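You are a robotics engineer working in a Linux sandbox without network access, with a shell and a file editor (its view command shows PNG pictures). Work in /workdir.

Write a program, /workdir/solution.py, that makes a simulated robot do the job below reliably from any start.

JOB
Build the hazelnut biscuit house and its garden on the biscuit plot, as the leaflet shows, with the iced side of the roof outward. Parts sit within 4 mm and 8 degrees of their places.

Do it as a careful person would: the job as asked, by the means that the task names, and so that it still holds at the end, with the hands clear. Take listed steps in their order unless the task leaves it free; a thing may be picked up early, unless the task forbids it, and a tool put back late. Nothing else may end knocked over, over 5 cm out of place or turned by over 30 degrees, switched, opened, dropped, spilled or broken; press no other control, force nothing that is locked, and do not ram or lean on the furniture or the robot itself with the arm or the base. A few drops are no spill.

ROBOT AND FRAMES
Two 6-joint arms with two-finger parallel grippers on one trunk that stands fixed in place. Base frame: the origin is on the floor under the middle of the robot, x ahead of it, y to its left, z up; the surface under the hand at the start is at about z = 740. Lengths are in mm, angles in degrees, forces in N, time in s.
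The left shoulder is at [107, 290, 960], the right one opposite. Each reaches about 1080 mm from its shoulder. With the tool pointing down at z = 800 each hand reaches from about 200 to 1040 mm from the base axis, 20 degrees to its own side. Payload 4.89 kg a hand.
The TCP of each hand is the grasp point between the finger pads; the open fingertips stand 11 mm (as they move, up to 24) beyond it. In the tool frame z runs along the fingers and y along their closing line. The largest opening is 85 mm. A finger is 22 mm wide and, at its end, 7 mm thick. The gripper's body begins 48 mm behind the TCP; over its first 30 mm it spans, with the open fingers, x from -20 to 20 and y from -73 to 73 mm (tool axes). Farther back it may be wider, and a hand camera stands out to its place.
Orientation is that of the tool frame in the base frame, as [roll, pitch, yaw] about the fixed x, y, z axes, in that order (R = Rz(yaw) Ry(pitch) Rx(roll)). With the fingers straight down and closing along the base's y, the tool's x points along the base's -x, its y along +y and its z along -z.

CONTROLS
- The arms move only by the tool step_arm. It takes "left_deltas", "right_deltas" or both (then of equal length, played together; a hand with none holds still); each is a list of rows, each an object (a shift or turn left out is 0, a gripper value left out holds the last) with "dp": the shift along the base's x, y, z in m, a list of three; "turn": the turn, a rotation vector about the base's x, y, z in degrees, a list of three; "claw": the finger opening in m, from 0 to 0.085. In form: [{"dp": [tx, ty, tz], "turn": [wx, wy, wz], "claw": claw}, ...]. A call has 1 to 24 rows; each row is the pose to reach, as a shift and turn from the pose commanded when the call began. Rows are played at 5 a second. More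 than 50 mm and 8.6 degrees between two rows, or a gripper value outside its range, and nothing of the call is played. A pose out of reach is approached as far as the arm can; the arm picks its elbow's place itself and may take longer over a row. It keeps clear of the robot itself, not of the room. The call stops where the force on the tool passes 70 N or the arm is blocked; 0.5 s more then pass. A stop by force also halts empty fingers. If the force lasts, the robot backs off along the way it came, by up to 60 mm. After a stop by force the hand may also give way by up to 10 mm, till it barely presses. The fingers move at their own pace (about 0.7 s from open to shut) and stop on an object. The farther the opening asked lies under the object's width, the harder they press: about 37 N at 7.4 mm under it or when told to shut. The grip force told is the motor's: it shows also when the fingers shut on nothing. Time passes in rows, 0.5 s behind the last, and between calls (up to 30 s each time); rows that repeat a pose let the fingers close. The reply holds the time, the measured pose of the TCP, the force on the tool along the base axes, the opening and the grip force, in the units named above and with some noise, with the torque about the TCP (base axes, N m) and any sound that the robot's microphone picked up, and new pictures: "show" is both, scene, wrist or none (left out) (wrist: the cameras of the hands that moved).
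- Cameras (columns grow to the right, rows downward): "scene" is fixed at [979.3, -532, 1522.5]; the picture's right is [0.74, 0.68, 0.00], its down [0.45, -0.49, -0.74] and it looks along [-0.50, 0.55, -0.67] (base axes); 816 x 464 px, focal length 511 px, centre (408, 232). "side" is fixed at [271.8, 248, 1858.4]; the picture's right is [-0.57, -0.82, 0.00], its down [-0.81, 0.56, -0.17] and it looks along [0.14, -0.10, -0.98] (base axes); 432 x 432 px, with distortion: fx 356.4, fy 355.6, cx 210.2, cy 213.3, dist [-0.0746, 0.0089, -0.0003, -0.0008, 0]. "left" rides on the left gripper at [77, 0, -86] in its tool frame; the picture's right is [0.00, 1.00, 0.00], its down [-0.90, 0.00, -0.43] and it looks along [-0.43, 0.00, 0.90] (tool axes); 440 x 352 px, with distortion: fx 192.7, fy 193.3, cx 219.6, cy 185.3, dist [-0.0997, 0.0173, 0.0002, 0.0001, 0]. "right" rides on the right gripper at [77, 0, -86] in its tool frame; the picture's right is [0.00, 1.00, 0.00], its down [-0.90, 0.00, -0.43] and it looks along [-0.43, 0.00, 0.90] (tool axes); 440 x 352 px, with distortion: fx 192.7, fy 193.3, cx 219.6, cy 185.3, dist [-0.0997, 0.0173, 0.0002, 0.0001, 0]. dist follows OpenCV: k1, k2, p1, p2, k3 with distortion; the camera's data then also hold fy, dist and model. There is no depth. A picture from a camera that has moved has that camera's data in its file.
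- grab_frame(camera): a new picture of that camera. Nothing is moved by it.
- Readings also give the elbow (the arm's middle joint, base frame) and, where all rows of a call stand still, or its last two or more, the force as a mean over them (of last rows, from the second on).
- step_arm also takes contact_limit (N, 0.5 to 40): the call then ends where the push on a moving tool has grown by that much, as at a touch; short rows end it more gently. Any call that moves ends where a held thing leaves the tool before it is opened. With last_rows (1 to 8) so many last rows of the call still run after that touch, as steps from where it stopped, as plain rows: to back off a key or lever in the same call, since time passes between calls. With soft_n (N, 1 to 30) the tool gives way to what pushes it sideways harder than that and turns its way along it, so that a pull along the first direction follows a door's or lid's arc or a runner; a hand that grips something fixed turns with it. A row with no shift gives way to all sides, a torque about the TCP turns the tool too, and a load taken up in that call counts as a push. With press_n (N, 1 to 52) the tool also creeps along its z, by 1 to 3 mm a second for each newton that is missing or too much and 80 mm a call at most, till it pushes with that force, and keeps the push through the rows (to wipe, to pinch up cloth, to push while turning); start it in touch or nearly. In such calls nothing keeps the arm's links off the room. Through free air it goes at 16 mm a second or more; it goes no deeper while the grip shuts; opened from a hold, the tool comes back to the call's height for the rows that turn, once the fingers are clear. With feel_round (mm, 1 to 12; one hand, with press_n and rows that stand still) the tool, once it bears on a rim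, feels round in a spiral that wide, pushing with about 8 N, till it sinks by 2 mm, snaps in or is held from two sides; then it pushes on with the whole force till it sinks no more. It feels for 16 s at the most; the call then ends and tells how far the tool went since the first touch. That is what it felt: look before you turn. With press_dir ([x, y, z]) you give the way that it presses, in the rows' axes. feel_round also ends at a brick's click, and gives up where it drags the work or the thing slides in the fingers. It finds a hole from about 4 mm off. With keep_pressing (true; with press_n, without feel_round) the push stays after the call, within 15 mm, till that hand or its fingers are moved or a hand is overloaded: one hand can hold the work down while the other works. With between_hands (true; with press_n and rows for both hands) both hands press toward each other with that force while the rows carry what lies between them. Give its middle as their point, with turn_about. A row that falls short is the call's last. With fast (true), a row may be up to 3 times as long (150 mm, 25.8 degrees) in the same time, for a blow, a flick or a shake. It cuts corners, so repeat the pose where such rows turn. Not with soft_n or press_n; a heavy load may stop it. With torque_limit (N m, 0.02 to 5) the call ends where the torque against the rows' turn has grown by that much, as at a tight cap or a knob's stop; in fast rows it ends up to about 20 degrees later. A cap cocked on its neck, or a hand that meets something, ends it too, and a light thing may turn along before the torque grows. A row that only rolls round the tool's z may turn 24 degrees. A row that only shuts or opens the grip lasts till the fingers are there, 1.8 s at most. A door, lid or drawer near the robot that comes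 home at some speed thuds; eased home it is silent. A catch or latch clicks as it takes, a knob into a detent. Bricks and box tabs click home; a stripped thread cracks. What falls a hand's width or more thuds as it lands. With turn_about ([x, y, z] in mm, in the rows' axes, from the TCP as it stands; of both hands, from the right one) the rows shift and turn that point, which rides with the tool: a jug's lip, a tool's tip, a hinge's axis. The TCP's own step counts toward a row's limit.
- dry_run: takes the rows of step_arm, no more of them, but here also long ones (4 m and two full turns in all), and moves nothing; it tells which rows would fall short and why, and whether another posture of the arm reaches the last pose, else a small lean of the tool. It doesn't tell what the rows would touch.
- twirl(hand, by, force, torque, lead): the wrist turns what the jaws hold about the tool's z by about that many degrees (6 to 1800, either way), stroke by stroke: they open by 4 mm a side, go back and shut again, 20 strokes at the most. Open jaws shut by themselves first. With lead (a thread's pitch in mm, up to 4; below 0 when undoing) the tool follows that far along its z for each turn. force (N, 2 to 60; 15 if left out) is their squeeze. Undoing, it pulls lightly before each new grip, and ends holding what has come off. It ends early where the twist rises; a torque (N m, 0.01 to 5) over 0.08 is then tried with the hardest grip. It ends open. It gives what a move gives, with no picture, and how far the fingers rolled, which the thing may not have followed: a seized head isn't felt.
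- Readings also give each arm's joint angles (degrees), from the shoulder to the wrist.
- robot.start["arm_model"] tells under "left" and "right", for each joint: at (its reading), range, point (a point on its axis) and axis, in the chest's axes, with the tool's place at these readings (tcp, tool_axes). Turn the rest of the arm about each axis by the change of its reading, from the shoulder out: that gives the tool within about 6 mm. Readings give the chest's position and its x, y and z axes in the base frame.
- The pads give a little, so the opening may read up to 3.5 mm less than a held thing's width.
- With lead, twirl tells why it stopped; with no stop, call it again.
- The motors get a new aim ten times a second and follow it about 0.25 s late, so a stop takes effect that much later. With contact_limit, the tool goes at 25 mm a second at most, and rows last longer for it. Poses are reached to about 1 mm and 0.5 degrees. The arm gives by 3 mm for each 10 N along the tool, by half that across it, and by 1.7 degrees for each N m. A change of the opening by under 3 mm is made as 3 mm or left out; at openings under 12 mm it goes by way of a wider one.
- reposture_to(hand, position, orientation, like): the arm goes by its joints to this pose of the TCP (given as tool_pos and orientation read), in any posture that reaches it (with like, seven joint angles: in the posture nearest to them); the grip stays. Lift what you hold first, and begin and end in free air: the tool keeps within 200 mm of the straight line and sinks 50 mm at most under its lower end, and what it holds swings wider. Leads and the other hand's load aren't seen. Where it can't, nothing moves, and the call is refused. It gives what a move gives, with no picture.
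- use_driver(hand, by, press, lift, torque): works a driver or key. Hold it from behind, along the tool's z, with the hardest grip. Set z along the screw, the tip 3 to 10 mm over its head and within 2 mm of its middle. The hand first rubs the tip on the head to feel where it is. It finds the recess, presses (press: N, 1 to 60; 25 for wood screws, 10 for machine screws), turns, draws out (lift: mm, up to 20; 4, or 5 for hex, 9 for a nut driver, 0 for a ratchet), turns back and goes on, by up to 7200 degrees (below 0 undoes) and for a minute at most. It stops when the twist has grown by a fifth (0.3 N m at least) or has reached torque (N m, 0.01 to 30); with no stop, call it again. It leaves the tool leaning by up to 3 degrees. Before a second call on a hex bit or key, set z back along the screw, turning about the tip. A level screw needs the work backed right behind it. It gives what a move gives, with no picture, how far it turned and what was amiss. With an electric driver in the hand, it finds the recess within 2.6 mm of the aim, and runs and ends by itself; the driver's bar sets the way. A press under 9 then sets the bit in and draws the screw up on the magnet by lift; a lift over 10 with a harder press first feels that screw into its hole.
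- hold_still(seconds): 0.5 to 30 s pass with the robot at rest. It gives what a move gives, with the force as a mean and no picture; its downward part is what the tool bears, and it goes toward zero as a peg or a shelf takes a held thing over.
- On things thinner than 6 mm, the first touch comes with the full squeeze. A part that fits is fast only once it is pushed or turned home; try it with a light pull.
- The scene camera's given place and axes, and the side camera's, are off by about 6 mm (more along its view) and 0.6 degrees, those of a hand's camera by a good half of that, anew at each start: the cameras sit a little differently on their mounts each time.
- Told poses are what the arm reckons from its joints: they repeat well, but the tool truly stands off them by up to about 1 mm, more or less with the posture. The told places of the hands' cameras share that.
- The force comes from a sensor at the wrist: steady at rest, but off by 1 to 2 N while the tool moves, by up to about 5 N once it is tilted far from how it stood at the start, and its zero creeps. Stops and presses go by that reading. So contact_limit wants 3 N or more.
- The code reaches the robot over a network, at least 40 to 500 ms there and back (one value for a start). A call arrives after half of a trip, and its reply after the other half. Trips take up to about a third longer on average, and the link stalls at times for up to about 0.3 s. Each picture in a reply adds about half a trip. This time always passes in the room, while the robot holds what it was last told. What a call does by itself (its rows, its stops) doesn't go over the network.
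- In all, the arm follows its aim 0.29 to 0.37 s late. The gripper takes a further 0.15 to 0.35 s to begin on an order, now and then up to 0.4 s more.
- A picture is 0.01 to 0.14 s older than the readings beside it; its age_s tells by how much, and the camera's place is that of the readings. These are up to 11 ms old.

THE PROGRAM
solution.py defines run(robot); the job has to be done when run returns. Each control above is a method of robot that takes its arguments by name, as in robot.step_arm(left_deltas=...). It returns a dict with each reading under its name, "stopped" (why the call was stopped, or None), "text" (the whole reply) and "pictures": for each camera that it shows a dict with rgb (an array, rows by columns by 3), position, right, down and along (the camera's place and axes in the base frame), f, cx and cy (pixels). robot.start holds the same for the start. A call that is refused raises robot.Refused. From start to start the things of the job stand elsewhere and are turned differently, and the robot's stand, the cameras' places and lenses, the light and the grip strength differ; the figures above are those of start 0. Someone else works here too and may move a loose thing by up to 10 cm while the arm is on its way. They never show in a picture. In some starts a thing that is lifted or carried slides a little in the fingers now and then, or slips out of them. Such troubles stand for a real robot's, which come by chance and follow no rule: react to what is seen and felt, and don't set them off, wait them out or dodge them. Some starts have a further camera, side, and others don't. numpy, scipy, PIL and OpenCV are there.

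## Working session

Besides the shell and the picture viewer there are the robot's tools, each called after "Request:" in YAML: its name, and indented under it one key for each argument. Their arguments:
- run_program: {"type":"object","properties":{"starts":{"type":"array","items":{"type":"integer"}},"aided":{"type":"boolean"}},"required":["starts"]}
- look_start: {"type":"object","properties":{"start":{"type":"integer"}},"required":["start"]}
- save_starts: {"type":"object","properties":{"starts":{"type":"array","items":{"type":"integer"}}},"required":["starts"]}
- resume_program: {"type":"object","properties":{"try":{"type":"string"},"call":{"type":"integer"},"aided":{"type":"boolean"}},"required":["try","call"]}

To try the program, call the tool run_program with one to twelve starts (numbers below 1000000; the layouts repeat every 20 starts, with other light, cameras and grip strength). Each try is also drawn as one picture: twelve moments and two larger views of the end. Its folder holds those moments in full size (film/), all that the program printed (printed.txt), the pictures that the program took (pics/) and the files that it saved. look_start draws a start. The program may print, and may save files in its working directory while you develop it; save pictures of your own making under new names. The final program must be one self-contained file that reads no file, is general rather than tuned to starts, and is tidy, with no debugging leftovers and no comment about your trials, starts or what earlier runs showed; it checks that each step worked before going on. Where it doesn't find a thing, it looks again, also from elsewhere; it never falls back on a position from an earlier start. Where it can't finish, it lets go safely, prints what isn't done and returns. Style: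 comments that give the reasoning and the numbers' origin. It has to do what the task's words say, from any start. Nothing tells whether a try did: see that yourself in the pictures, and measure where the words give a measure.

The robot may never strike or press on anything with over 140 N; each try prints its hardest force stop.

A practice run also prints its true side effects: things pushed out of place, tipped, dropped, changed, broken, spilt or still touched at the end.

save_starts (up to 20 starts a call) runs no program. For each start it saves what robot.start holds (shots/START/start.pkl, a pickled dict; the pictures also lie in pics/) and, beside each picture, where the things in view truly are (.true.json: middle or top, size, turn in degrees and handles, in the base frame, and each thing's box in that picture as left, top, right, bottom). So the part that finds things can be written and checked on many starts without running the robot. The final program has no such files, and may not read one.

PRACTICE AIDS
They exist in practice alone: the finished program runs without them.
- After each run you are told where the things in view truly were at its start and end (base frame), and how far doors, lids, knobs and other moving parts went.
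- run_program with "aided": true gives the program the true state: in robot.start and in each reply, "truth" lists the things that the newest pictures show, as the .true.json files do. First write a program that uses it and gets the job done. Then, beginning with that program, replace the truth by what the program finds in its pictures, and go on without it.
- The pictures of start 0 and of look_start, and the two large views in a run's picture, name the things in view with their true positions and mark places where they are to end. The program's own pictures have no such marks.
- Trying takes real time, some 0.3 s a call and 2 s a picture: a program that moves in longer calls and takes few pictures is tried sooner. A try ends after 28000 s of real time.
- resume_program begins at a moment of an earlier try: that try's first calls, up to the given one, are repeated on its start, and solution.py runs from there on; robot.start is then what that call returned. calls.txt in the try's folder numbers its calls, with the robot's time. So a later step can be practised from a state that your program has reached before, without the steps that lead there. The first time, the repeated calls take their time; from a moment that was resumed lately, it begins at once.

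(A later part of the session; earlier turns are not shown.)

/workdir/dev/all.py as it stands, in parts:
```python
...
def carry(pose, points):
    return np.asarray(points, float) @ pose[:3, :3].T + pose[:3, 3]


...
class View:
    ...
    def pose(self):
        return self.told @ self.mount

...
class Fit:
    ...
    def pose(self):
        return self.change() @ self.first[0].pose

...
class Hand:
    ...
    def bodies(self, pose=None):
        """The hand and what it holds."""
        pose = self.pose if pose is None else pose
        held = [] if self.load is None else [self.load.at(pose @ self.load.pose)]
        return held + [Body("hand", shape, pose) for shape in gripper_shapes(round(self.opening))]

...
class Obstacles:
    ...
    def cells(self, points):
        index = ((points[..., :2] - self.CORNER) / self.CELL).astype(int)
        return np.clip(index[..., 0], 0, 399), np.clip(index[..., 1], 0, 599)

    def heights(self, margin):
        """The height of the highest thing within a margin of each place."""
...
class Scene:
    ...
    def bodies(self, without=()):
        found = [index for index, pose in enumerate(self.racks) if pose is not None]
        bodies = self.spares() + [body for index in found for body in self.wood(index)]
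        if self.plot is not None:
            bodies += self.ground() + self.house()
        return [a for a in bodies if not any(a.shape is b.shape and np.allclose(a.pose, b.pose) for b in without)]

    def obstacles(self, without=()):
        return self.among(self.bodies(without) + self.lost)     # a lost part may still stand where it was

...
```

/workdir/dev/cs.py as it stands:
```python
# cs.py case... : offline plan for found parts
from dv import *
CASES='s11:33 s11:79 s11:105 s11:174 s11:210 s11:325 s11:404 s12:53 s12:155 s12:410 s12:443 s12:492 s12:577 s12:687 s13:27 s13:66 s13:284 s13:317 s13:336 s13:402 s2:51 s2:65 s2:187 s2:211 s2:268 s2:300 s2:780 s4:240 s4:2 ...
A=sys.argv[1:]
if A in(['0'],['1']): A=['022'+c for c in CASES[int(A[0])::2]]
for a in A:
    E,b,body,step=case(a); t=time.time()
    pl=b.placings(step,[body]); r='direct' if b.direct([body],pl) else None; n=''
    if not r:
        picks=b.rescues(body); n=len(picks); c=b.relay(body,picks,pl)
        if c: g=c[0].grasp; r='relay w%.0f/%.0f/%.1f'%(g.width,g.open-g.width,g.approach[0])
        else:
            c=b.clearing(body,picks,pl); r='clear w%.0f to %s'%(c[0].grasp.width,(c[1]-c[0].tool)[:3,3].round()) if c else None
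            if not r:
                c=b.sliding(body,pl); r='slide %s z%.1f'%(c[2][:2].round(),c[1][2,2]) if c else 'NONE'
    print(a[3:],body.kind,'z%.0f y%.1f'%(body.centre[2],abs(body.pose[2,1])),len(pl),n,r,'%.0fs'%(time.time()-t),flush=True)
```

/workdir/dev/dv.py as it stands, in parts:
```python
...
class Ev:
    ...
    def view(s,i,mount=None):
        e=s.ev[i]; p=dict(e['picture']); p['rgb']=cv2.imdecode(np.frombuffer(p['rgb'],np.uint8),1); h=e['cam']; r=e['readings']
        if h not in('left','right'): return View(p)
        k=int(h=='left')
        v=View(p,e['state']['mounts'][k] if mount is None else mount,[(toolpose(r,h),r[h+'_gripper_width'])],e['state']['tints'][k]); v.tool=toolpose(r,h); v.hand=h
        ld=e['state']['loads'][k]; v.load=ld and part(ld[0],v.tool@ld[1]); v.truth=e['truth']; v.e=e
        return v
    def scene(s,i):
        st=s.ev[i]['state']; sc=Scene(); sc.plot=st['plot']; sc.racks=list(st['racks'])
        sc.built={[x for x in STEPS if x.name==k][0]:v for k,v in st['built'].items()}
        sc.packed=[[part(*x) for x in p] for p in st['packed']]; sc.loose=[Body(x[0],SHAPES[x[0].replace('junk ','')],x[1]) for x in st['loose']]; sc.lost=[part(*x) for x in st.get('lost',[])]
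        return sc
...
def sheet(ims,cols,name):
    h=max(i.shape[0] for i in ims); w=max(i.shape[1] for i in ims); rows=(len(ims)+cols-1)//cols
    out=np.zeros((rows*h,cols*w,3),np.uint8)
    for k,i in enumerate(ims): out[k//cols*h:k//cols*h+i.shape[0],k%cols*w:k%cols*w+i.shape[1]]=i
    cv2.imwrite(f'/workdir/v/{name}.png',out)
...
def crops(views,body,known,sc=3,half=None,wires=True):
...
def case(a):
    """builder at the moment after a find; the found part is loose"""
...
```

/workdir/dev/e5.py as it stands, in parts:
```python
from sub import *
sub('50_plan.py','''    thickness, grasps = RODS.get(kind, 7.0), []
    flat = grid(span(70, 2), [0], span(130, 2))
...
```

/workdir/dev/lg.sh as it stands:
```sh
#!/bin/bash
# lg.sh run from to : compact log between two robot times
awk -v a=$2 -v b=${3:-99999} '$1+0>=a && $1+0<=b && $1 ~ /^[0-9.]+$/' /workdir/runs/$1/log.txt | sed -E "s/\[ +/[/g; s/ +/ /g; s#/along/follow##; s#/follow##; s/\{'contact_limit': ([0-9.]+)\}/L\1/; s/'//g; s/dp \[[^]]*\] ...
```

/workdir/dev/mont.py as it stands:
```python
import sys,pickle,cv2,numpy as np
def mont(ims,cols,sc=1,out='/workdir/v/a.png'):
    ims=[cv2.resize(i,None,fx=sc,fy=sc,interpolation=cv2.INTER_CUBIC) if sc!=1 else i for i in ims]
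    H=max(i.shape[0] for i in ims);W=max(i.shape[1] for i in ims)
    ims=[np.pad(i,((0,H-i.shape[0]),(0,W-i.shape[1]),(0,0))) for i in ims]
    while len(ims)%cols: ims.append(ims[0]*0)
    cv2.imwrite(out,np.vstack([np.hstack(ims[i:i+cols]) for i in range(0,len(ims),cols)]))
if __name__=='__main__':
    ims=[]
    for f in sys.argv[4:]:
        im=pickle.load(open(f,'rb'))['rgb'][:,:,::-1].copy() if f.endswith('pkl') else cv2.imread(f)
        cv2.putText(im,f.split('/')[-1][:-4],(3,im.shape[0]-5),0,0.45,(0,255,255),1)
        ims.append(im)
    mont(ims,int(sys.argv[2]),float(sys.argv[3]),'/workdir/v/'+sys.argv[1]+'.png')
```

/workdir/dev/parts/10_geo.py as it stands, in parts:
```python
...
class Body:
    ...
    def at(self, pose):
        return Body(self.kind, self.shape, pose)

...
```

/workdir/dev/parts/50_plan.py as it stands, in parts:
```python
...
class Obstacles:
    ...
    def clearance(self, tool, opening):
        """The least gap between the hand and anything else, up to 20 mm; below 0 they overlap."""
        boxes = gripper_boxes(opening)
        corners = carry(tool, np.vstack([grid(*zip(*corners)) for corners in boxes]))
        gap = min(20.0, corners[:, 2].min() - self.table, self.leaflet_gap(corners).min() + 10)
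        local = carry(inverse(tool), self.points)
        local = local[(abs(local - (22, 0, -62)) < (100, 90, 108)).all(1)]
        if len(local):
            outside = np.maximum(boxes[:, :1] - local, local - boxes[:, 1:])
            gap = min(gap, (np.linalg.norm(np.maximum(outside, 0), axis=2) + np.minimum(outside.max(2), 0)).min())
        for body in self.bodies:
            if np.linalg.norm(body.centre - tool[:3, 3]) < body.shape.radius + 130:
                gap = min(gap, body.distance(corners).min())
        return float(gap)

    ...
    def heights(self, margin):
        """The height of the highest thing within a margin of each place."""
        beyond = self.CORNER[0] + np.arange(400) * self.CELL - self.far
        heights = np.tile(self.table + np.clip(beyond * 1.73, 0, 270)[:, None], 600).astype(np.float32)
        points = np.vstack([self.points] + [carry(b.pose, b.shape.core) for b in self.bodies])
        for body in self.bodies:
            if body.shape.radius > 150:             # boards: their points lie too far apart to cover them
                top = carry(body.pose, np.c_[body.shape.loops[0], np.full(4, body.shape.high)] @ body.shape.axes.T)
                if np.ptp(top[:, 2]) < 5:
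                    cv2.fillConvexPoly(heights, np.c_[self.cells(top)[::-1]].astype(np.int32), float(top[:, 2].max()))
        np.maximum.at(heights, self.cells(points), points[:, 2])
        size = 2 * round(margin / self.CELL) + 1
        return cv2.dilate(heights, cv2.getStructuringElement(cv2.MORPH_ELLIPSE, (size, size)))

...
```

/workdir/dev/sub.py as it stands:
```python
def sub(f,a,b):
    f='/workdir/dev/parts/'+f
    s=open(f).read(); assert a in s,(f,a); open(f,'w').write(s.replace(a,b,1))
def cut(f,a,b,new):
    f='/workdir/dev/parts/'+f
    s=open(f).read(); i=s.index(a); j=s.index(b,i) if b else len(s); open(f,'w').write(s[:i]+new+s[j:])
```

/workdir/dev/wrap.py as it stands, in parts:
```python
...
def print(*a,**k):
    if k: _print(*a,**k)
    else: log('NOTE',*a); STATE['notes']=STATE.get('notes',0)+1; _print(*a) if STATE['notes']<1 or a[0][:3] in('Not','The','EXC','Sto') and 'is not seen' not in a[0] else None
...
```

```bash
cd /workdir/dev; cat parts/30_world.py
```

```text
# ----------------------------------------------------------------------------- the kit

def rails(x, y, length):
    return [Shape([box(x + side * 7, y, 5, length)], 0, 8, "rail", pitch=5.0) for side in (-1, 1)]


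def in_row(x, y, z):
    return shift(x, y, z) @ turn(z=-90)


# A rack's frame lies on its floor, 8 mm over the table, with x across its rows.  Each rack
# is listed as the parts that it is packed with and the wood that it is made of.
RACKS = [
    ([("wall", in_row(-127.5, 0, 9)), ("wall", in_row(-76.5, 0, 9)),
      ("roof", in_row(-25.5, 0, 48.5)), ("roof", in_row(25.5, 0, 48.5)),
      ("doorway gable", in_row(76.5, 0, 0)), ("window gable", in_row(127.5, 0, 0)),
      ("chimney", in_row(100, -100, 9))],
     [Shape([box(0, -24, 306, 212)], -8, 0, pitch=8.0), Shape([ring(100, -100, 18, 8)], 0, 10, "rail", pitch=5.0)]
     + [rail for x in np.arange(-127.5, 128, 51) for rail in rails(x, 0, 140)]),
    ([("roll", shift(-127.5, -30, 16) @ turn(90)), ("door", in_row(-76.5, -30, 9)),
      ("post", in_row(-127.5, 80, 9)), ("post", in_row(-76.5, 80, 9))]
     + [(kind, in_row(x, y, z)) for y in (-50, 50)
        for kind, x, z in (("fence", -25.5, 9), ("fence", 25.5, 9), ("foot", 76.5, 9), ("crown", 127.5, 0))],
     [Shape([box(0, 0, 306, 218)], -8, 0, pitch=8.0)] + rails(-76.5, -30, 60)
     + [Shape([ring(x, 80, 12, 8)], 0, 10, "rail", pitch=5.0) for x in (-127.5, -76.5)]
     + [Shape([box(-127.5, y, 20, 8)], 0, 14, "rail", pitch=5.0) for y in (-65, 5)]
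     + [rail for x in np.arange(-25.5, 128, 51) for rail in rails(x, 0, 200)])]


# ----------------------------------------------------------------------------- finding things

def sweep(views, pattern, height, area, headings, count=4):
    """The best poses of a pattern that stands level at a height, over all places and headings.

    The pattern is a list of (colour, points, weight).  Each colour's likeness is mapped onto
    level grids, so that the score of all places at once is a sum of shifted slices.
    """
    cell, pad = 4.0, 56
    xs, ys = (np.arange(low - pad * cell, high + pad * cell, cell) for low, high in area)
    flat, layers = grid(xs, ys), {}

    def layer(colour, level):
        if (colour, level) not in layers:
            total, seen = 0.0, 0.0
            for view in views:
                pixels = view.project(np.c_[flat, np.full(len(flat), height + level)])
                clear = lookup(view.clear, pixels)
                total, seen = total + clear * lookup(view.likeness(colour), pixels), seen + clear
            unseen = 0.8 if colour == "biscuit" else 0.0       # the wood is nearly as bright
            mean = (total + 0.05 * unseen) / (seen + 0.05)
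            layers[colour, level] = cv2.blur(mean.reshape(len(xs), len(ys)).astype(np.float32), (2, 2))
        return layers[colour, level]

    best = np.full((len(xs) - 2 * pad, len(ys) - 2 * pad), -np.inf, np.float32)
    heading = np.zeros_like(best)
    for yaw in headings:
        score = np.zeros_like(best)
        for colour, points, weight in pattern:
            total = np.zeros_like(best)
            for x, y, z in carry(turn(z=yaw), points):
                i, j = pad + round(x / cell + 0.5), pad + round(y / cell + 0.5)
                total += layer(colour, 8 * round(z / 8))[i:i + best.shape[0], j:j + best.shape[1]]
            score += total * (weight / len(points))
        heading[score > best] = yaw
        best = np.maximum(best, score)
    peaks = np.argwhere(best == maximum_filter(best, 11))
    peaks = peaks[np.argsort(-best[tuple(peaks.T)])][:count]
    return [shift(xs[pad + i], ys[pad + j], height) @ turn(z=heading[i, j]) for i, j in peaks]


def thinned(points, count):
    return points[np.random.default_rng(0).permutation(len(points))[:count]]


def plot_pattern():
    """Dark in the slots and on the board's rim, bright beside them."""
    flat = grid(span(168, 2), span(138, 2))
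    edge = BISCUIT.outline_distance(flat)
    inside = (abs(flat) < (148, 118)).all(1)
    points = np.c_[flat, np.zeros(len(flat))]
    return [("biscuit", thinned(points[(edge > 2) & inside], 40), -1.0),
            ("biscuit", thinned(points[(abs(edge - 4) < 2) & ~inside], 50), -1.0),
            ("biscuit", thinned(points[abs(edge + 8) < 2], 70), 2.0)]


def parts_pattern(bodies):
    """Each colour where the parts have it, and not in the air over and around them."""
    pattern, bodies = [], pieces(bodies)
    for colour in sorted({body.shape.colour for body in bodies} - set(FAINT)):
        own = [body for body in bodies if body.shape.colour == colour]
        points = np.vstack([thinned(carry(body.pose, body.shape.core), 16) for body in own])
        around = np.vstack([points + (x, y, 0) for x in (-60, 0, 60) for y in (-60, 0, 60)])
        around = around[(np.min([body.distance(around) for body in own], 0) > 35)
                        & (np.linalg.norm(around[:, :2], axis=1) < 215)]
        pattern += [(colour, points, 1.0), (colour, thinned(around, 30), -0.5)]
    return pattern


def locate(views, bodies, pattern, height, near=None):
    """Where a level group of bodies, given in its own frame, stands: (pose, support)."""
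    if near is None:                                # all that the arms reach
        area, headings, flips = ((260, 900), (-640, 640)), span(180, 3), (0, 180)
    else:
        area, flips = [(c - 130, c + 130) for c in near[:2, 3]], (0,)
        headings = np.degrees(np.arctan2(near[1, 0], near[0, 0])) + span(45, 3)
    results = []
    for guess in sweep(views, pattern, height, area, headings):
        for start in (guess @ turn(z=flip) for flip in flips):
            fit = Fit(views, [b.at(start @ b.pose) for b in bodies], about=start)
            fit.search(span(12, 3), span(12, 3), [0], [0], [0], span(4.5, 1.5))
            fit.refine((5, 5, 2, 0, 0, 2), (3, 2))
            results.append((fit.change() @ start, fit.support * min(1.0, fit.seen / 150)))
    pose, support = max(results, key=lambda result: result[1])
    return levelled(pose, height), support
```

```bash
cd /workdir/dev; cat > e2.py <<'EOF'
from dv import *
E,b,body,step=case('027s9:27'); ob=b.scene.obstacles([body]); H=ob.heights(0); P=carry(body.pose,body.shape.points)
print(body.pose.round(3)); print(np.unique(H[ob.cells(P)].round(),return_counts=True), P[:,2].min(),P[:,2].max())
print([(x.kind,round(x.shape.radius)) for x in ob.bodies if x.shape.radius>100])
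EOF
python3 e2.py; sed -n 1,157p parts/65_search.py
```

```text
[[   0.8    -0.01    0.6   445.36]
 [  -0.6     0.06    0.8  -191.52]
 [  -0.04   -1.      0.04  761.01]
 [   0.      0.      0.      1.  ]]
(array([750., 755., 760.], dtype=float32), array([187, 180,  13])) 755.0223159024879 769.5921837506324
[('rack', 186), ('rack', 188), ('rack', 100), ('rack', 100), ('rack', 100), ('rack', 100), ('rack', 100), ('rack', 100), ('rack', 100), ('rack', 100), ('plot', 192), ('board', 206)]

# ----------------------------------------------------------------------------- searching for a fallen part

class Votes:
    """What the views say, for each cell of the space about a place, on whether a part is there.

    A view votes for a cell that it sees in the part's colour, and more strongly against one
    that it sees in another.  It abstains where a known thing hides the cell or has that colour.
    The chimney has the wood's colour, so for it the votes go to edges that nothing known explains.
    """

    def __init__(self, views, kind, obstacles, place, reach):
        self.kind, self.cell, known = kind, reach / 50, pieces(obstacles.bodies)
        axes = [place[0] + span(reach, self.cell), place[1] + span(reach, self.cell),
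                TABLE + np.arange(0.5 - self.cell, 180, self.cell)]
        self.cells, self.size = grid(*axes).astype(np.float32), np.array([len(axis) for axis in axes])
        total, voters = np.zeros((2, len(self.cells)), np.float32)
        for view in views:
            depth, index = view.trace(known)
            pixels = view.project(self.cells)
            nearer = (np.linalg.norm(self.cells - view.pose[:3, 3], axis=1)
                      < lookup(np.minimum(depth, 1e4).astype(np.float32), pixels / 2) + 1)
            total += nearer * lookup(np.float32(self.ballot(view, known, index) * view.clear), pixels)
            voters += nearer * lookup(view.clear, pixels)
        self.votes = total / np.maximum(voters, 2.5)
        self.votes[self.cells[:, 2] < TABLE - 1] = -2
        # The leaflet's print mimics the parts, and where it may stand a part can only lie flat.
        self.votes[(obstacles.leaflet_gap(self.cells) < 0) & (self.cells[:, 2] > TABLE + 20)] = -2
        for body in known:
            near = np.flatnonzero((abs(self.cells - body.centre) < body.shape.radius).all(1) & (self.votes > -1))
            self.votes[near[body.distance(self.cells[near]) < -1.5]] = -2

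    def ballot(self, view, known, index):
        """One view's vote for each of its pixels; `index` tells which known thing each should show."""
        def spread(mask):
            return cv2.resize(cv2.dilate(np.float32(mask), np.ones((3, 3))), view.clear.shape[::-1])

        colours = np.array([body.shape.colour for body in known] + [None], object)[index]
        if self.kind == "chimney":
            rims = np.hypot(*np.gradient(index)) > 0
            return (view.edginess() * cv2.dilate(view.likeness("pale"), np.ones((5, 5)))
                    * (1 - spread(rims | ~np.isin(colours, ["biscuit", None]))))
        votes = [np.clip(4 * view.likeness(piece.shape.colour) - 2, -2, 1 - spread(colours == piece.shape.colour))
                 for piece in pieces([part(self.kind, np.eye(4))])]
        return np.max(votes, 0)

    def at(self, points):
        index = np.clip(np.round((points - self.cells[0]) / self.cell).astype(int), 0, self.size - 1)
        return self.votes[(index[..., 0] * self.size[1] + index[..., 1]) * self.size[2] + index[..., 2]]

    def guesses(self, count=6):
        """Poses that put the part in the cells voted for, and its surroundings not, the best first.

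        A crowd of random poses, most of them flat or upright, is thinned out while each is jiggled ever less.
        """
        shape, random = SHAPES[self.kind], np.random.default_rng(0)
        flat = grid(span(78, 2), [0], span(134, 2))
        distance = shape.distance(flat)
        middle = flat[distance < 0].mean(0)
        inside = thinned(flat[distance < -1], 90) - middle
        outside = thinned(flat[(distance > 3) & (distance < 8)], 70) - middle
        if self.kind == "chimney":
            inside = thinned(shape.points, 110) - middle
            outside = inside[:50] * (1.9, 1.9, 1.1)

        def scores(places, spins):
            axes = np.swapaxes(spins.as_matrix(), 1, 2)
            return (self.at(inside @ axes + places[:, None]).mean(1)
                    - np.maximum(self.at(outside @ axes + places[:, None]), 0).mean(1))

        seeds = np.argsort(-self.votes)[:max(np.sum(self.votes > 0.4), 500)]
        total = 40000
        angles = random.uniform(0, 360, (total, 3))
        resting = np.c_[random.choice([-90, 0, 90], 28000), np.zeros(28000)]
        angles[:len(resting), :2] = resting + random.normal(0, 8, resting.shape)
        spins = Rotation.from_euler("xyz", angles, degrees=True)
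        places = self.cells[random.choice(seeds, total)] - spins.apply(random.choice(inside, total))
        score = scores(places, spins)
        for crowd, size in zip(np.geomspace(4000, 300, 70).astype(int), np.geomspace(8, 0.8, 70)):
            keep = np.argsort(-score)[:crowd]
            places, spins, score = places[keep], spins[keep], score[keep]
            steps = random.normal(0, size, (crowd, 6)) * (random.random((crowd, 6)) < 0.5)
            new_places = places + steps[:, :3]
            new_spins = spins * Rotation.from_rotvec(steps[:, 3:] / (0.7 * shape.radius))
            new_score = scores(new_places, new_spins)
            better = new_score > score
            places = np.where(better[:, None], new_places, places)
            spins = Rotation.from_quat(np.where(better[:, None], new_spins.as_quat(), spins.as_quat()))
            score = np.maximum(score, new_score)
        guesses = []
        for k in np.argsort(-score):
            body = part(self.kind, frame(places[k], spins[k].as_matrix()) @ shift(*-middle))
            if all(other.distance(carry(body.pose, shape.points)).max() > 6 for other in guesses):
                guesses.append(body)
            if len(guesses) == count:
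                break
        return guesses


def match(views, body, known):
    """Fits a part that may lie anyhow."""
    round_about_z = body.kind in ("post", "roll")
    return Fit(views, [body], known).refine((4, 4, 4, 6, 6, 0 if round_about_z else 6), (4, 3, 2, 1.5))


def credence(fit):
    """A fit's support, cut down unless the inside has the part's colour and the part rests on something."""
    bodies, fill = [body.at(fit.change() @ body.pose) for body in fit.first], []
    for body, view in itertools.product(bodies, fit.views):
        points = carry(body.pose, thinned(body.shape.core, 100))
        sight, pixels = points - view.pose[:3, 3], view.project(points)
        seen = first_hits(fit.others, view.pose[:3, 3], unit(sight))[0] > np.linalg.norm(sight, axis=1)
        fill.extend(lookup(view.likeness(body.shape.colour), pixels)[seen & (lookup(view.clear, pixels) > 0.9)])
    points = np.vstack([carry(body.pose, body.shape.core) for body in bodies])
    gaps = np.min([points[:, 2] - TABLE] + [other.distance(points) for other in fit.others], 0)
    if not fill or gaps.min() > 12 or np.mean(gaps < -1) > 0.3:
        return 0.0
    return fit.support * min(1.0, np.mean(fill) / 0.4)


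def worth(fit):
    """The length of outline that has an edge, less half of that which has none."""
    return max(fit.seen, 60) * (1.5 * credence(fit) - 0.5)


def turned_about_centre(body, spin):
    return body.at(shift(*body.centre) @ turn(*spin) @ shift(*-body.centre) @ body.pose)


def search(views, kind, obstacles, place, reach, hints=()):
    """The best fit of a part within reach of a place."""
    if kind == "chimney":                           # it is found by its edges, and the leaflet's rim would do as well
        for view in views:
            view.clear *= 1 - view.paper()
    known, guesses = obstacles.bodies, Votes(views, kind, obstacles, place, reach).guesses()
    guesses += [hint for hint in hints if np.linalg.norm(hint.centre[:2] - place[:2]) < reach]
    best = max((match(views, body, known) for body in guesses), key=worth)
    found = part(kind, best.pose)
    flips = [turned_about_centre(found, angle * found.pose[:3, axis]) for axis, angle in ((0, 0), (0, 180), (1, 180))]
    best = max((match(views, body, known) for body in flips), key=worth)
    # An outline tells little of a slight tilt, and most fallen parts lie flat.
    flat = Fit(views, [laid_flat(part(kind, best.pose))], known, frame(part(kind, best.pose).centre))
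    flat.refine((4, 4, 4, 0, 0, 6), (4, 3, 2, 1.5))
    return flat if worth(flat) > 0.95 * worth(best) else best


def laid_flat(body):
    """The part turned the shortest way onto a face, or a rod onto its side."""
    up = body.pose[2, :3]
    if body.kind in ("post", "roll"):
        face = unit(up * (1, 1, 0))
    else:
        face = np.sign(up) * np.eye(3)[0 if body.kind == "chimney" and abs(up[0]) > abs(up[1]) else 1]
    axis = np.cross(body.pose[:3, :3] @ face, UP)
    return turned_about_centre(body, unit(axis) * np.degrees(np.arctan2(np.linalg.norm(axis), face @ up)))
```

```bash
cd /workdir/dev; cat > e3.py <<'EOF'
from sub import *
cut('50_plan.py','''        for body in self.bodies:
            if body.shape.radius > 150:''','        np.maximum.at(heights','''        # The boards' points lie too far apart to cover them.
        tops = [carry(body.pose, np.c_[body.shape.loops[0], np.full(4, body.shape.high)])
                for body in self.bodies if body.shape.radius > 150]
        for top in sorted(tops, key=lambda top: top[0, 2]):
            cv2.fillConvexPoly(heights, np.c_[self.cells(top)[::-1]].astype(np.int32), float(top[0, 2]))
''')
EOF
python3 e3.py; sed -i 's/^    body.kind=body.kind.replace(.junk .,..)$/&\n    body.pose=settled(settled(body,sc.among(sc.bodies([body]))),sc.among(sc.bodies([body]))).pose/' dv.py; python3 e2.py; sed -n '/^class Shape/,/^def gripper_boxes/p' parts/10_geo.py | head -190
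```

```text
[[   0.8     0.      0.6   445.36]
 [  -0.6    -0.      0.8  -191.55]
 [  -0.     -1.      0.    763.5 ]
 [   0.      0.      0.      1.  ]]
(array([750., 760.], dtype=float32), array([ 16, 364])) 760.0 767.0000000000003
[('rack', 186), ('rack', 188), ('rack', 100), ('rack', 100), ('rack', 100), ('rack', 100), ('rack', 100), ('rack', 100), ('rack', 100), ('rack', 100), ('plot', 192), ('board', 206)]
class Shape:
    """A prism: an outline with holes, drawn out from `low` to `high`."""

    MARGIN = 40

    def __init__(self, loops, low, high, colour=None, axes=np.eye(3), pitch=3.0):
        self.colour, self.low, self.high, self.axes = colour, low, high, axes
        self.loops = []
        for index, loop in enumerate(loops):
            loop = np.array(loop, float)
            anticlockwise = cv2.contourArea(loop.astype(np.float32), True) > 0
            self.loops.append(loop if anticlockwise == (index == 0) else loop[::-1])
        self.starts = np.vstack(self.loops)
        self.sides = np.vstack([np.roll(loop, -1, 0) - loop for loop in self.loops])
        self.least = np.append(self.starts.min(0), low)
        self.most = np.append(self.starts.max(0), high)
        self.centre = axes @ (self.least + self.most) / 2
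        self.radius = np.linalg.norm(self.most - self.least) / 2
        self._make_field()
        self._make_edges(pitch)

    def _make_field(self):
        """Signed distance to the outline, in half millimetre cells."""
        self.corner = self.least[:2] - self.MARGIN
        size = np.ceil((self.most[:2] + self.MARGIN - self.corner) * 2).astype(int)
        mask = np.zeros(size[::-1], np.uint8)
        cv2.fillPoly(mask, [np.round((loop - self.corner) * 32).astype(np.int32) for loop in self.loops],
                     1, shift=4)
        outside, inside = (cv2.distanceTransform(m, cv2.DIST_L2, 5) for m in (1 - mask, mask))
        self.field = np.where(mask > 0, 1 - inside, outside).astype(np.float32) / 2

    def _make_edges(self, pitch):
        """Points along all edges, each with its direction and the normals of its two faces."""
        def stations(length):
            count = max(1, round(length / pitch))
            return (np.arange(count) + 0.5) / count

        up, rows = np.array([0, 0, 1.0]), []
        for loop in self.loops:
            sides = np.roll(loop, -1, 0) - loop
            normals = unit(np.c_[sides[:, 1], -sides[:, 0], np.zeros(len(loop))])
            for start, side, normal, before in zip(loop, sides, normals, np.roll(normals, 1, 0)):
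                for share in stations(np.linalg.norm(side)):
                    for height, face in ((self.low, -up), (self.high, up)):
                        rows.append([[*(start + share * side), height], unit(np.append(side, 0)), face, normal])
                if np.cross(before, normal)[2] > 0.05:
                    for share in stations(self.high - self.low):
                        rows.append([[*start, self.low + share * (self.high - self.low)], up, before, normal])
        self.points, self.tangents, self.normals_a, self.normals_b = np.swapaxes(rows, 0, 1) @ self.axes.T
        flat = grid(*(a + stations(b - a) * (b - a) for a, b in zip(self.least[:2], self.most[:2])))
        flat = flat[self.outline_distance(flat) < -1]
        levels = self.low + stations((self.high - self.low) / 2.5) * (self.high - self.low)
        self.core = np.vstack([np.c_[flat, np.full(len(flat), z)] for z in levels]) @ self.axes.T

    def outline_distance(self, flat):
        return lookup(self.field, (flat - self.corner) * 2)

    def distance(self, points):
        """Signed distance to the solid; it levels off at MARGIN."""
        local = points @ self.axes
        across = self.outline_distance(local[..., :2])
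        along = np.maximum(self.low - local[..., 2], local[..., 2] - self.high)
        return (np.hypot(np.maximum(across, 0), np.maximum(along, 0))
                + np.minimum(np.maximum(across, along), 0))

    def ray_hits(self, origin, rays):
        """How far each ray runs till it meets the solid, inf where it misses."""
        origin, rays = origin @ self.axes, rays @ self.axes
        depth = np.full(len(rays), np.inf)
        with np.errstate(divide="ignore", invalid="ignore"):
            a, b = ((bound - origin)[:, None] / rays.T.copy() for bound in (self.least, self.most))
            enter, leave = np.minimum(a, b), np.maximum(a, b)
            near = np.flatnonzero(np.maximum(enter.max(0), 0) < leave.min(0))
            if not len(near):
                return depth
            rays, enter, leave = rays[near, :2], enter[2, near], leave[2, near]
            on_cap = self.outline_distance(origin[:2] + np.clip(enter, -1e4, 1e4)[:, None] * rays) < 0
            gap = self.starts - origin[:2]
            skew = rays[:, :1] * self.sides[:, 1] - rays[:, 1:] * self.sides[:, 0]
            run = (gap[:, 0] * self.sides[:, 1] - gap[:, 1] * self.sides[:, 0]) / skew
            share = (gap[:, 0] * rays[:, 1:] - gap[:, 1] * rays[:, :1]) / skew
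            on_side = (share >= 0) & (share <= 1) & (run >= np.maximum(enter, 0)[:, None]) & (run <= leave[:, None])
        depth[near] = np.where(on_cap & (enter > 0), enter, np.where(on_side, run, np.inf).min(1))
        return depth


def box(x, y, width, height):
    return [(x + a * width / 2, y + b * height / 2) for a, b in ((-1, -1), (1, -1), (1, 1), (-1, 1))]


def arc(x, y, radius, degrees):
    return [(x + radius * np.cos(a), y + radius * np.sin(a)) for a in np.radians(degrees)]


def ring(x, y, radius, corners=16):
    return arc(x, y, radius, (np.arange(corners) + 0.5) * 360 / corners)


def panel(right_half, colour, holes=()):
    """A symmetric biscuit panel, 7 mm thick, from the right half of its outline."""
    left_half = [(-x, z) for x, z in right_half[::-1] if x > 0]
    return Shape([list(right_half) + left_half, *holes], -3.5, 3.5, colour, PANEL)


def ball(radius, colour):
    """A sphere's edge points, about a prism that it encloses."""
    shape = Shape([ring(0, 0, 0.7 * radius)], -0.7 * radius, 0.7 * radius, colour)
    normals, others = unit(np.random.default_rng(0).normal(size=(2, 160, 3)))
    shape.points, shape.tangents = radius * normals, unit(np.cross(normals, others))
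    aside = 0.25 * np.cross(shape.tangents, normals)
    shape.normals_a, shape.normals_b = unit(normals + aside), unit(normals - aside)
    return shape


def tab(half):
    return [(half - 2, -9), (half, -7), (half, 0)]


# Sizes as measured in rectified hand camera pictures.  A part's z = 0 is the level at which
# it stands on the biscuit (for the roof its middle, for a crown the foot's level).
GABLE = [(41.9, 0), (43.9, 2), (43.9, 34), (52.1, 34), (52.1, 2), (54.1, 0), (64, 0), (64, 56), (40.6, 79.4),
         (47.7, 86.5), (47.7, 89.3), (40.3, 96.7), (37.5, 96.7), (30.4, 89.6), (0, 120)]
ARCH = np.linspace(0, 75, 6)
SHAPES = {
    "wall": panel(tab(30) + [(62, 0), (62, 65), (52.1, 65), (50.1, 63), (50.1, 33.5), (41.9, 33.5), (41.9, 63),
                             (39.9, 65)], "orange"),
    "doorway gable": panel([(0, 47)] + arc(0, 33, 14, ARCH[::-1]) + [(14, 0)] + GABLE, "orange"),
    "window gable": panel(GABLE, "orange", [ring(0, 64.5, 12.5, 12)]),
    "door": panel(tab(10) + [(14, 0)] + arc(0, 31, 14, ARCH) + [(0, 45)], "dark"),
    "roof": panel([(68, -48.5), (68, 48.5)], "dark", [box(x, 0, 8.8, 16) for x in (-46, 46)]),
    "foot": panel(tab(13) + [(26, 0), (26, 3), (17, 21.5), (21, 21.5), (11.5, 46), (6, 46), (4, 44), (4, 23)],
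                  "green"),
    "crown": panel([(4, 24), (4, 2), (6, 0), (26, 0), (26, 3), (17.5, 22), (21.5, 22), (12, 46), (15, 46),
                    (2, 76)], "green"),
    "fence": panel(tab(20) + [(30, 0), (30, 25), (22.5, 32), (15, 25), (7.5, 32), (0, 25)], "orange"),
    "post": Shape([ring(0, 0, 6)], -9, 47, "golden"),
    "roll": Shape([ring(0, 0, 6)], -64, 64, "golden"),
    "chimney": Shape([box(0, 0, 18, 18)], -9, 121, "pale"),
}
STICK, BALL = Shape([ring(0, 0, 6)], -9, 36, "golden"), ball(6, "orange")
SLOTS = [(-48, 15, 8, 61), (48, 15, 8, 61), (-112, 60, 27, 8), (112, 60, 27, 8), (32, 100, 19, 19),
         (-132, -35, 8, 41), (132, -35, 8, 41), (-85, -100, 41, 8), (85, -100, 41, 8), (-20, -51, 8, 21)]
BISCUIT = Shape([box(0, 0, 300, 240)] + [box(*slot) for slot in SLOTS]
                + [ring(x, -100, 7, 8) for x in (-26, 26)], -10, 0, "biscuit", pitch=4.0)
BOARD = Shape([box(0, 0, 320, 260)], -20, -10, pitch=8.0)


class Body:
    def __init__(self, kind, shape, pose):
        self.kind, self.shape, self.pose = kind, shape, pose

    def at(self, pose):
        return Body(self.kind, self.shape, pose)

    @property
    def centre(self):
        return carry(self.pose, self.shape.centre)

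    def distance(self, points):
        return self.shape.distance(carry(inverse(self.pose), points))


def part(kind, pose):
    return Body(kind, SHAPES[kind], pose)


def pieces(bodies):
    """The bodies as a camera sees them: a gate post is a stick with a ball on it."""
    return [piece for body in bodies for piece in (
        [Body("stick", STICK, body.pose), Body("ball", BALL, body.pose @ shift(z=41))]
        if body.kind == "post" else [body])]


def first_hits(bodies, origin, rays):
    """For each ray the distance to the nearest body, and that body's index (-1 for none)."""
    depths = np.full((len(bodies) + 1, len(rays)), 1e9)
    for body, depth in zip(bodies, depths[1:]):
        sight = body.centre - origin
        near = np.flatnonzero((rays @ sight) ** 2 > sight @ sight - body.shape.radius ** 2)
        if len(near):
            back = inverse(body.pose)
            depth[near] = body.shape.ray_hits(carry(back, origin), rays[near] @ back[:3, :3].T)
    return depths.min(0), depths.argmin(0) - 1
```

```bash
cd /workdir/dev; python3 notes.py '027_start[245]' | grep "ridge roll\|fir foot\|chimney" | cut -c1-700; (python3 cs.py 027s9:171 027s4:158 027s4:66 027s5:141 027s5:162 > o1.txt &  python3 cs.py 027s2:176 027s2:253 027s4:232 027s12:139 027s12:264 > o2.txt; wait); cat o1.txt o2.txt
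```

```text
1292 ridge roll: DROP@bring NF F176(z746 y0.9) R0 NOHOLD as it lay F186(z746 y1.0) R0 NOHOLD as it lay F196(z746 y1.0) R0 NOHOLD as it lay F206(z746 y0.4) R0 NOHOLD as it lay F216(z746 y1.0) R0 NOHOLD as it lay F226(z746 y0.9) R0 NOHOLD as it lay F236(z746 y1.0) GIVEN UP ridge roll
2135 chimney:
2180 left fir foot: DROP@bring F253(z776 y0.0 e1) R0 NOHOLD as it lay F263(z776 y0.0 e1) R0 NOHOLD as it lay F273(z776 y0.0 e1) R0 NOHOLD as it lay F283(z776 y0.0 e1) R0 NOHOLD as it lay F293(z776 y0.0 e1) R0 NOHOLD as it lay F303(z776 y0.0 e1) R0 NOHOLD as it lay F313(z776 y0.0 e1) GIVEN UP left fir foot right fir , left side , right side , left front , right front , left gate , right gate
1912 chimney: DROP@ins F220(z814 y0.0)
1992 left fir foot: DROP@bring F232(z769 y0.8 e1) R0 NOHOLD as it lay F242(z769 y0.8 e1) R0 NOHOLD as it lay F252(z770 y0.7 e1) R0 NOHOLD as it lay F262(z768 y0.8 e0) R0 NOHOLD as it lay F272(z760 y1.0 e1) R0 RELOC F284(z744 y1.0 e1) Rl42.0/0., left fir NOTIN F316(z744 y1.0 e1) GIVEN UP left fir foot right fir , left side , right side , left front , right front , left gate , right gate
897 ridge roll: DROP@ins F131(z886 y1.0)
974 chimney: DROP@bring F141(z773 y1.0) Rr18.0/0., NOGRIP Rr18.0/0., NOGRIP Rr18.0/0., NOGRIP Rr18.0/0., NOGRIP Rr18.0/0., SLIP F162(z765 y1.0) R0 NOHOLD as it lay F171(z765 y1.0) GIVEN UP chimney
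1494 left fir foot:
1530 right fir foot: DROP@bring NF F209(z765 y1.0 e1) Rr52.0/0., right fir NOTIN F241(z748 y1.0 e1) Rr52.0/0.5, right fir NOTIN F273(z748 y1.0 e2) Rr52.0/0., right fir NOTIN F305(z747 y1.0 e2) Rr52.0/0., right fir NOTIN F337(z747 y1.0 e1) Rl42.0/0., plot was not where it should be F357(z760 y0.9 e1) R0 MET GIVEN UP right fir foot left side , right side , left front , right front , left gate , right gate
s9:171 wall z764 y1.0 648 144 relay w65/14/0.0 15s
s4:158 wall z764 y1.0 8 128 relay w74/10/0.0 6s
s4:66 doorway gable z767 y1.0 534 0 slide [29. 69.] z-1.0 30s
s5:141 chimney z773 y1.0 16 454 relay w18/14/0.0 13s
s5:162 chimney z765 y1.0 17 2 clear w18 to [-122.  -50.    4.] 10s
s2:176 roll z746 y1.0 20 0 slide [74. 10.] z-1.0 48s
s2:253 foot z776 y0.0 134 0 NONE 100s
s4:232 foot z773 y0.6 128 0 NONE 7s
s12:139 foot z776 y0.0 66  direct 6s
s12:264 post z758 y1.0 34 71 relay w12/14/0.5 13s
```

```bash
cd /workdir/dev; cat > fc.py <<'EOF'
# fc.py case... : two crops of each found part
from dv import *
ims=[]
for a in sys.argv[1:]:
    E,b,body,step=case(a); i=int(a.split(':')[1])
    for j in (i-4,i-1):
        v=E.view(j); im=crops([v],body,b.scene.bodies(),half=260,wires=False)[0]; cv2.putText(im,'%s %d'%(a[3:],j),(3,14),0,.5,(0,0,255),1); ims.append(im)
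sheet(ims,4,'a')
EOF
python3 fc.py 027s2:176 027s2:253 027s4:232 027s5:141 027s11:179 027s11:269; python3 why.py 027s2:176 027s2:253 027s4:232
```

```text
027s2:176 roll [626. 104. 746.] 790.8351405839414 343.5016949363059
    (12, np.float64(0.0)) board/-4:112 rack/-3:12 board/-3:48 rack/-1:8 board/-5:108 rack/-4:20 board/-2:8 board/-6:26 rack/-24:8 board/-24:6 fence/-7:18 table/leaflet/-47:2 table/leaflet/-12:2 fence/-13:2 plot/-4:6 rack/-36:2 plot/-61:2 plot/-13:2 plot/-26:2 rack/-31:2 plot/-66:2 rack/-8:8 plot/-31:2 fence/-5:6 fence/-6:10 plot/-6:2 foot/-6:2 rack/-6:4 table/leaflet/-21:2 board/-10:8 fence/-9:8 board/-9:16 rack/-9:8 board/-11:28 board/-12:36 fence/-12:12 rack/-12:4 board/-26:6 rack/-26:8 table/leaflet/-48:2 table/leaflet/-13:2 plot/-5:2 fence/-14:26 plot/-62:2 rack/-38:2 plot/-27:2 plot/-15:2 plot/-67:2 rack/-33:2 plot/-32:2 rack/-10:2 plot/-7:4 fence/-8:8 plot/-8:4 board/-8:6 foot/-8:2 table/leaflet/-22:2 board/-7:2 fence/-11:16 rack/-11:4 board/-13:16 board/-14:16 rack/-5:4 rack/-14:4
    (12, np.float64(0.5)) board/-4:32 rack/-3:24 board/-2:24 rack/0:4 board/-5:24 board/-3:8 fence/0:4 fence/-2:4 board/-1:4
    (12, np.float64(-0.5)) board/-4:32 rack/-3:24 board/-2:24 fence/0:4 board/-5:24 rack/0:4 board/-3:8 board/-1:4 fence/-2:4
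027s2:253 foot [691. 177. 776.] 790.7019785614826 343.5016949363059
    (52, np.float64(-0.5)) rack/-84:4 rack/-24:8 rack/-81:4
    (52, np.float64(0.5)) rack/-49:4 fence/-15:4 rack/-47:4 fence/-14:4
    (42, np.float64(-0.5)) table/leaflet/-73:2 rack/-11:8 crown/-73:2 table/leaflet/-71:2 crown/-71:2
    (42, np.float64(0.5)) table/leaflet/-39:2 fence/-5:2 crown/-39:2 fence/-6:2 table/leaflet/-36:2 fence/-7:4 crown/-36:2
    (7, np.float64(0.0)) foot/-7:24 foot/-5:58 foot/-4:4 foot/-6:4 foot/-2:14 foot/-3:4 roof/-4:2 crown/-11:14 roof/-16:4 crown/-7:4 rack/-12:2 roof/-6:4 roof/-9:2 crown/-9:4 roof/-12:4 crown/-14:2 foot/-14:2 rack/-16:2 crown/-13:4 wall/-10:2
027s4:232 foot [541. 225. 773.] 731.6876771756099 352.96881599893953
    (52, np.float64(0.0)) crown/-20:16
    (52, np.float64(0.5)) crown/-7:2 rack/-7:14
    (52, np.float64(-0.5)) rack/-7:14 crown/-7:2
    (55, np.float64(0.0)) crown/-16:16
    (55, np.float64(0.5)) foot/-7:6 foot/-6:2
    (55, np.float64(-0.5)) foot/-7:6 foot/-6:2
    (42, np.float64(0.0)) crown/-20:16
    (42, np.float64(0.5)) crown/-14:8 rack/-2:4 rack/0:2 rack/-4:2
    (42, np.float64(-0.5)) rack/-2:4 rack/0:2 rack/-4:2 crown/-14:8
    (7, np.float64(0.0)) post/-16:6 fence/-5:28 post/-4:2 post/-14:2 post/-13:2 fence/-7:16 post/-12:2 post/-6:2 fence/-3:10 post/-15:2 fence/-6:70 fence/-4:12 foot/-3:4 foot/-7:8
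```

View /workdir/v/a.png

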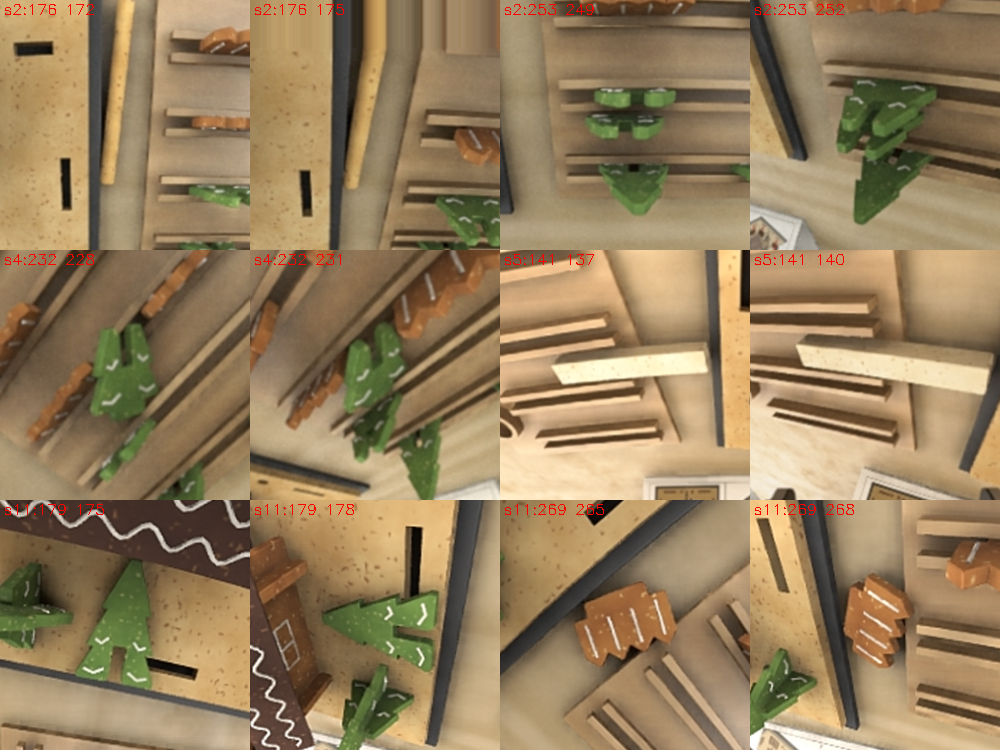

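```bash
cd /workdir/dev; echo CHIMNEY; W=150 ./lg.sh 027_start5 1030 1330 | grep -v "picture\|views\|travel\|watch" | grep "grip\|TROUB\|feel\|found\|bring" | head -40; echo ROLL; grep "found roll\|slide/follow" ../runs/027_start2/log.txt | cut -c1-175
```

```text
CHIMNEY
 1074.8 #449 r feel/follow 11 L4 -> [699.5 -299. 786.3] [-174.6 -0.3 91.5] F [-0.5 0.7 1.1] w 31.5 0.0 TOUCH 11
 1079.6 #451 r feel/follow 11 L4 -> [700.8 -298.8 785.8] [-175. -0.1 91.9] F [0.8 0.2 0.5] w 31.5 0.1 TOUCH 11
 1084.4 #453 r feel/follow 11 L4 -> [698.5 -299.4 786.5] [-174.7 0.3 91.9] F [0.3 0.5 0.8] w 31.5 0.0 TOUCH 11
 1089.1 #455 r feel/follow 11 L4 -> [702. -299.2 784.2] [-175. 0. 92.1] F [0.1 1.1 1.4] w 31.5 0.3 TOUCH 11
 1094.0 #457 r feel/follow 11 L4 -> [697.2 -299.2 786.4] [-174.5 0.1 91.5] F [0. 0.9 0.8] w 31.5 0.0 TOUCH 11
 1098.7 #459 r feel/follow 11 L4 -> [702.1 -299.2 782.8] [-174.8 -0.3 91.6] F [0.3 0.8 2.2] w 31.5 0.2 
 1111.3 !!!!! TROUBLE the chimney was not gripped
 1111.3 NOTE Chimney: the chimney was not gripped.
 1139.3 #472 r feel/follow 11 L4 -> [701.8 -295.9 783.1] [174.8 -0.2 -89. ] F [-0.2 0. 0.2] w 32.1 0.2 
 1151.4 !!!!! TROUBLE the chimney was not gripped
 1151.4 NOTE Chimney: the chimney was not gripped.
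 1181.4 #485 r feel/follow 14 L4 -> [701. -302.4 785.3] [-174.8 -14.7 89.2] F [-0.8 -0.3 0.9] w 32.1 0.2 
 1194.0 !!!!! TROUBLE the chimney was not gripped
 1194.0 NOTE Chimney: the chimney was not gripped.
 1221.9 #498 r feel/follow 14 L4 -> [700.2 -301.6 785.8] [174.7 15. -90.2] F [-0.7 -0.7 0.3] w 32.7 0.0 
 1234.5 !!!!! TROUBLE the chimney was not gripped
 1234.5 NOTE Chimney: the chimney was not gripped.
 1264.6 #511 r feel/follow 14 L4 -> [699.3 -294.2 785.3] [-174.4 14.8 93.7] F [0.5 1.8 0.5] w 31.5 0.2 
 1285.4 #522 l feel/follow 8 L4 -> [655.6 -209. 879.1] [-174.3 36.9 91.7] F [-2. 1. 2.] w 32.4 0.1 
 1306.9 #531 l feel/follow 15 L3 -> [776.8 -114.8 916.2] [-178. 12.2 175. ] F [-0.5 -8.1 1.4] w 24.0 34.0 TOUCH 3
 1309.7 #533 l feel/follow 14 L3 -> [777.3 -114.9 928.1] [-177.7 12.2 175. ] F [0.2 -3.8 1.8] w 22.8 21.7 TOUCH 3
 1312.3 #535 l feel/follow 14 L3 -> [777.7 -115.5 940.2] [-177.1 12.2 175.3] F [-0.8 -2.4 1.1] w 20.7 17.2 TOUCH 3
 1314.9 #537 l feel/follow 14 L3 -> [777.7 -113.8 951.3] [-177.5 12.6 175.2] F [-0.6 -1.2 0.7] w 20.1 10.7 TOUCH 3
 1317.5 #539 l feel/follow 14 L3 -> [777.5 -111.7 959.9] [-178.9 12.3 174.6] F [-0.6 -1.5 0.7] w 19.5 9.9 TOUCH 4
 1320.3 #541 l feel/follow 14 L3 -> [777.5 -110.1 961.2] [179.9 11.9 174.1] F [-0.6 -1.4 1.2] w 19.5 9.3 TOUCH 7
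 1323.8 #543 l feel/follow 14 L3 -> [777.8 -111.7 962.3] [-179.6 12.1 174.7] F [-0.7 0.7 0.6] w 16.5 0.5 TOUCH 8
 1326.0 !!!!! TROUBLE the chimney slipped out of the fingers
ROLL
 1419.5 NOTE found roll [607.  96. 746.] up [0.51 0.86 0.  ] err None pictures to 176
 1469.7    #621 r slide/follow/follow 5 dp [18.48  7.65  0.  ] {'press_n': 4, 'press_dir': [0, 0, -1]} -> [625.9 102.1 774.4] [-179.9   -0.2 -179.7] F [-2.1 -0.2  2.8] w 0.0 1
 1531.3 NOTE found roll [615.  98. 746.] up [ 0.1  -0.99 -0.  ] err None pictures to 186
 1583.6    #651 r slide/follow/follow 20 dp [109.06  14.36   0.  ] {'press_n': 4, 'press_dir': [0, 0, -1]} -> [723.9 111.5 764.7] [-179.9    0.   179.6] F [-1.4  0.2  1. ] w 0
 1650.5 NOTE found roll [633.  99. 746.] up [ 0.03 -1.    0.  ] err None pictures to 196
 1716.0    #682 r slide/follow/follow 20 dp [-109.06   14.36    0.  ] {'press_n': 4, 'press_dir': [0, 0, -1]} -> [523.2 111.6 773.7] [ 179.7    0.  -179.7] F [ 1.  -0.4  3.6] 
 1777.9 NOTE found roll [560. 110. 746.] up [-0.93 -0.36  0.  ] err None pictures to 206
 1830.2    #713 r slide/follow/follow 20 dp [109.06 -14.36   0.  ] {'press_n': 4, 'press_dir': [0, 0, -1]} -> [668.2  93.5 773.8] [-179.9   -0.1  179.8] F [-3.4 -0.7  4. ] w 0
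 1895.9 NOTE found roll [604. 103. 746.] up [ 0.27 -0.96  0.  ] err None pictures to 216
 1951.7    #744 r slide/follow/follow 20 dp [-109.06   14.36    0.  ] {'press_n': 4, 'press_dir': [0, 0, -1]} -> [495.4 118.5 773.9] [-179.7    0.  -179.8] F [ 0.6 -0.4  3.4] 
 2013.2 NOTE found roll [533. 114. 746.] up [-0.34 -0.94 -0.  ] err None pictures to 226
 2070.3    #776 r slide/follow/follow 9 dp [-41.57 -17.22   0.  ] {'press_n': 4, 'press_dir': [0, 0, -1]} -> [491.4  96.1 770.4] [ 179.9    0.  -179.9] F [-0.3 -0.5  0.6] w 0.
 2125.5 NOTE found roll [519. 110. 746.] up [ 0.07  1.   -0.  ] err None pictures to 236
```

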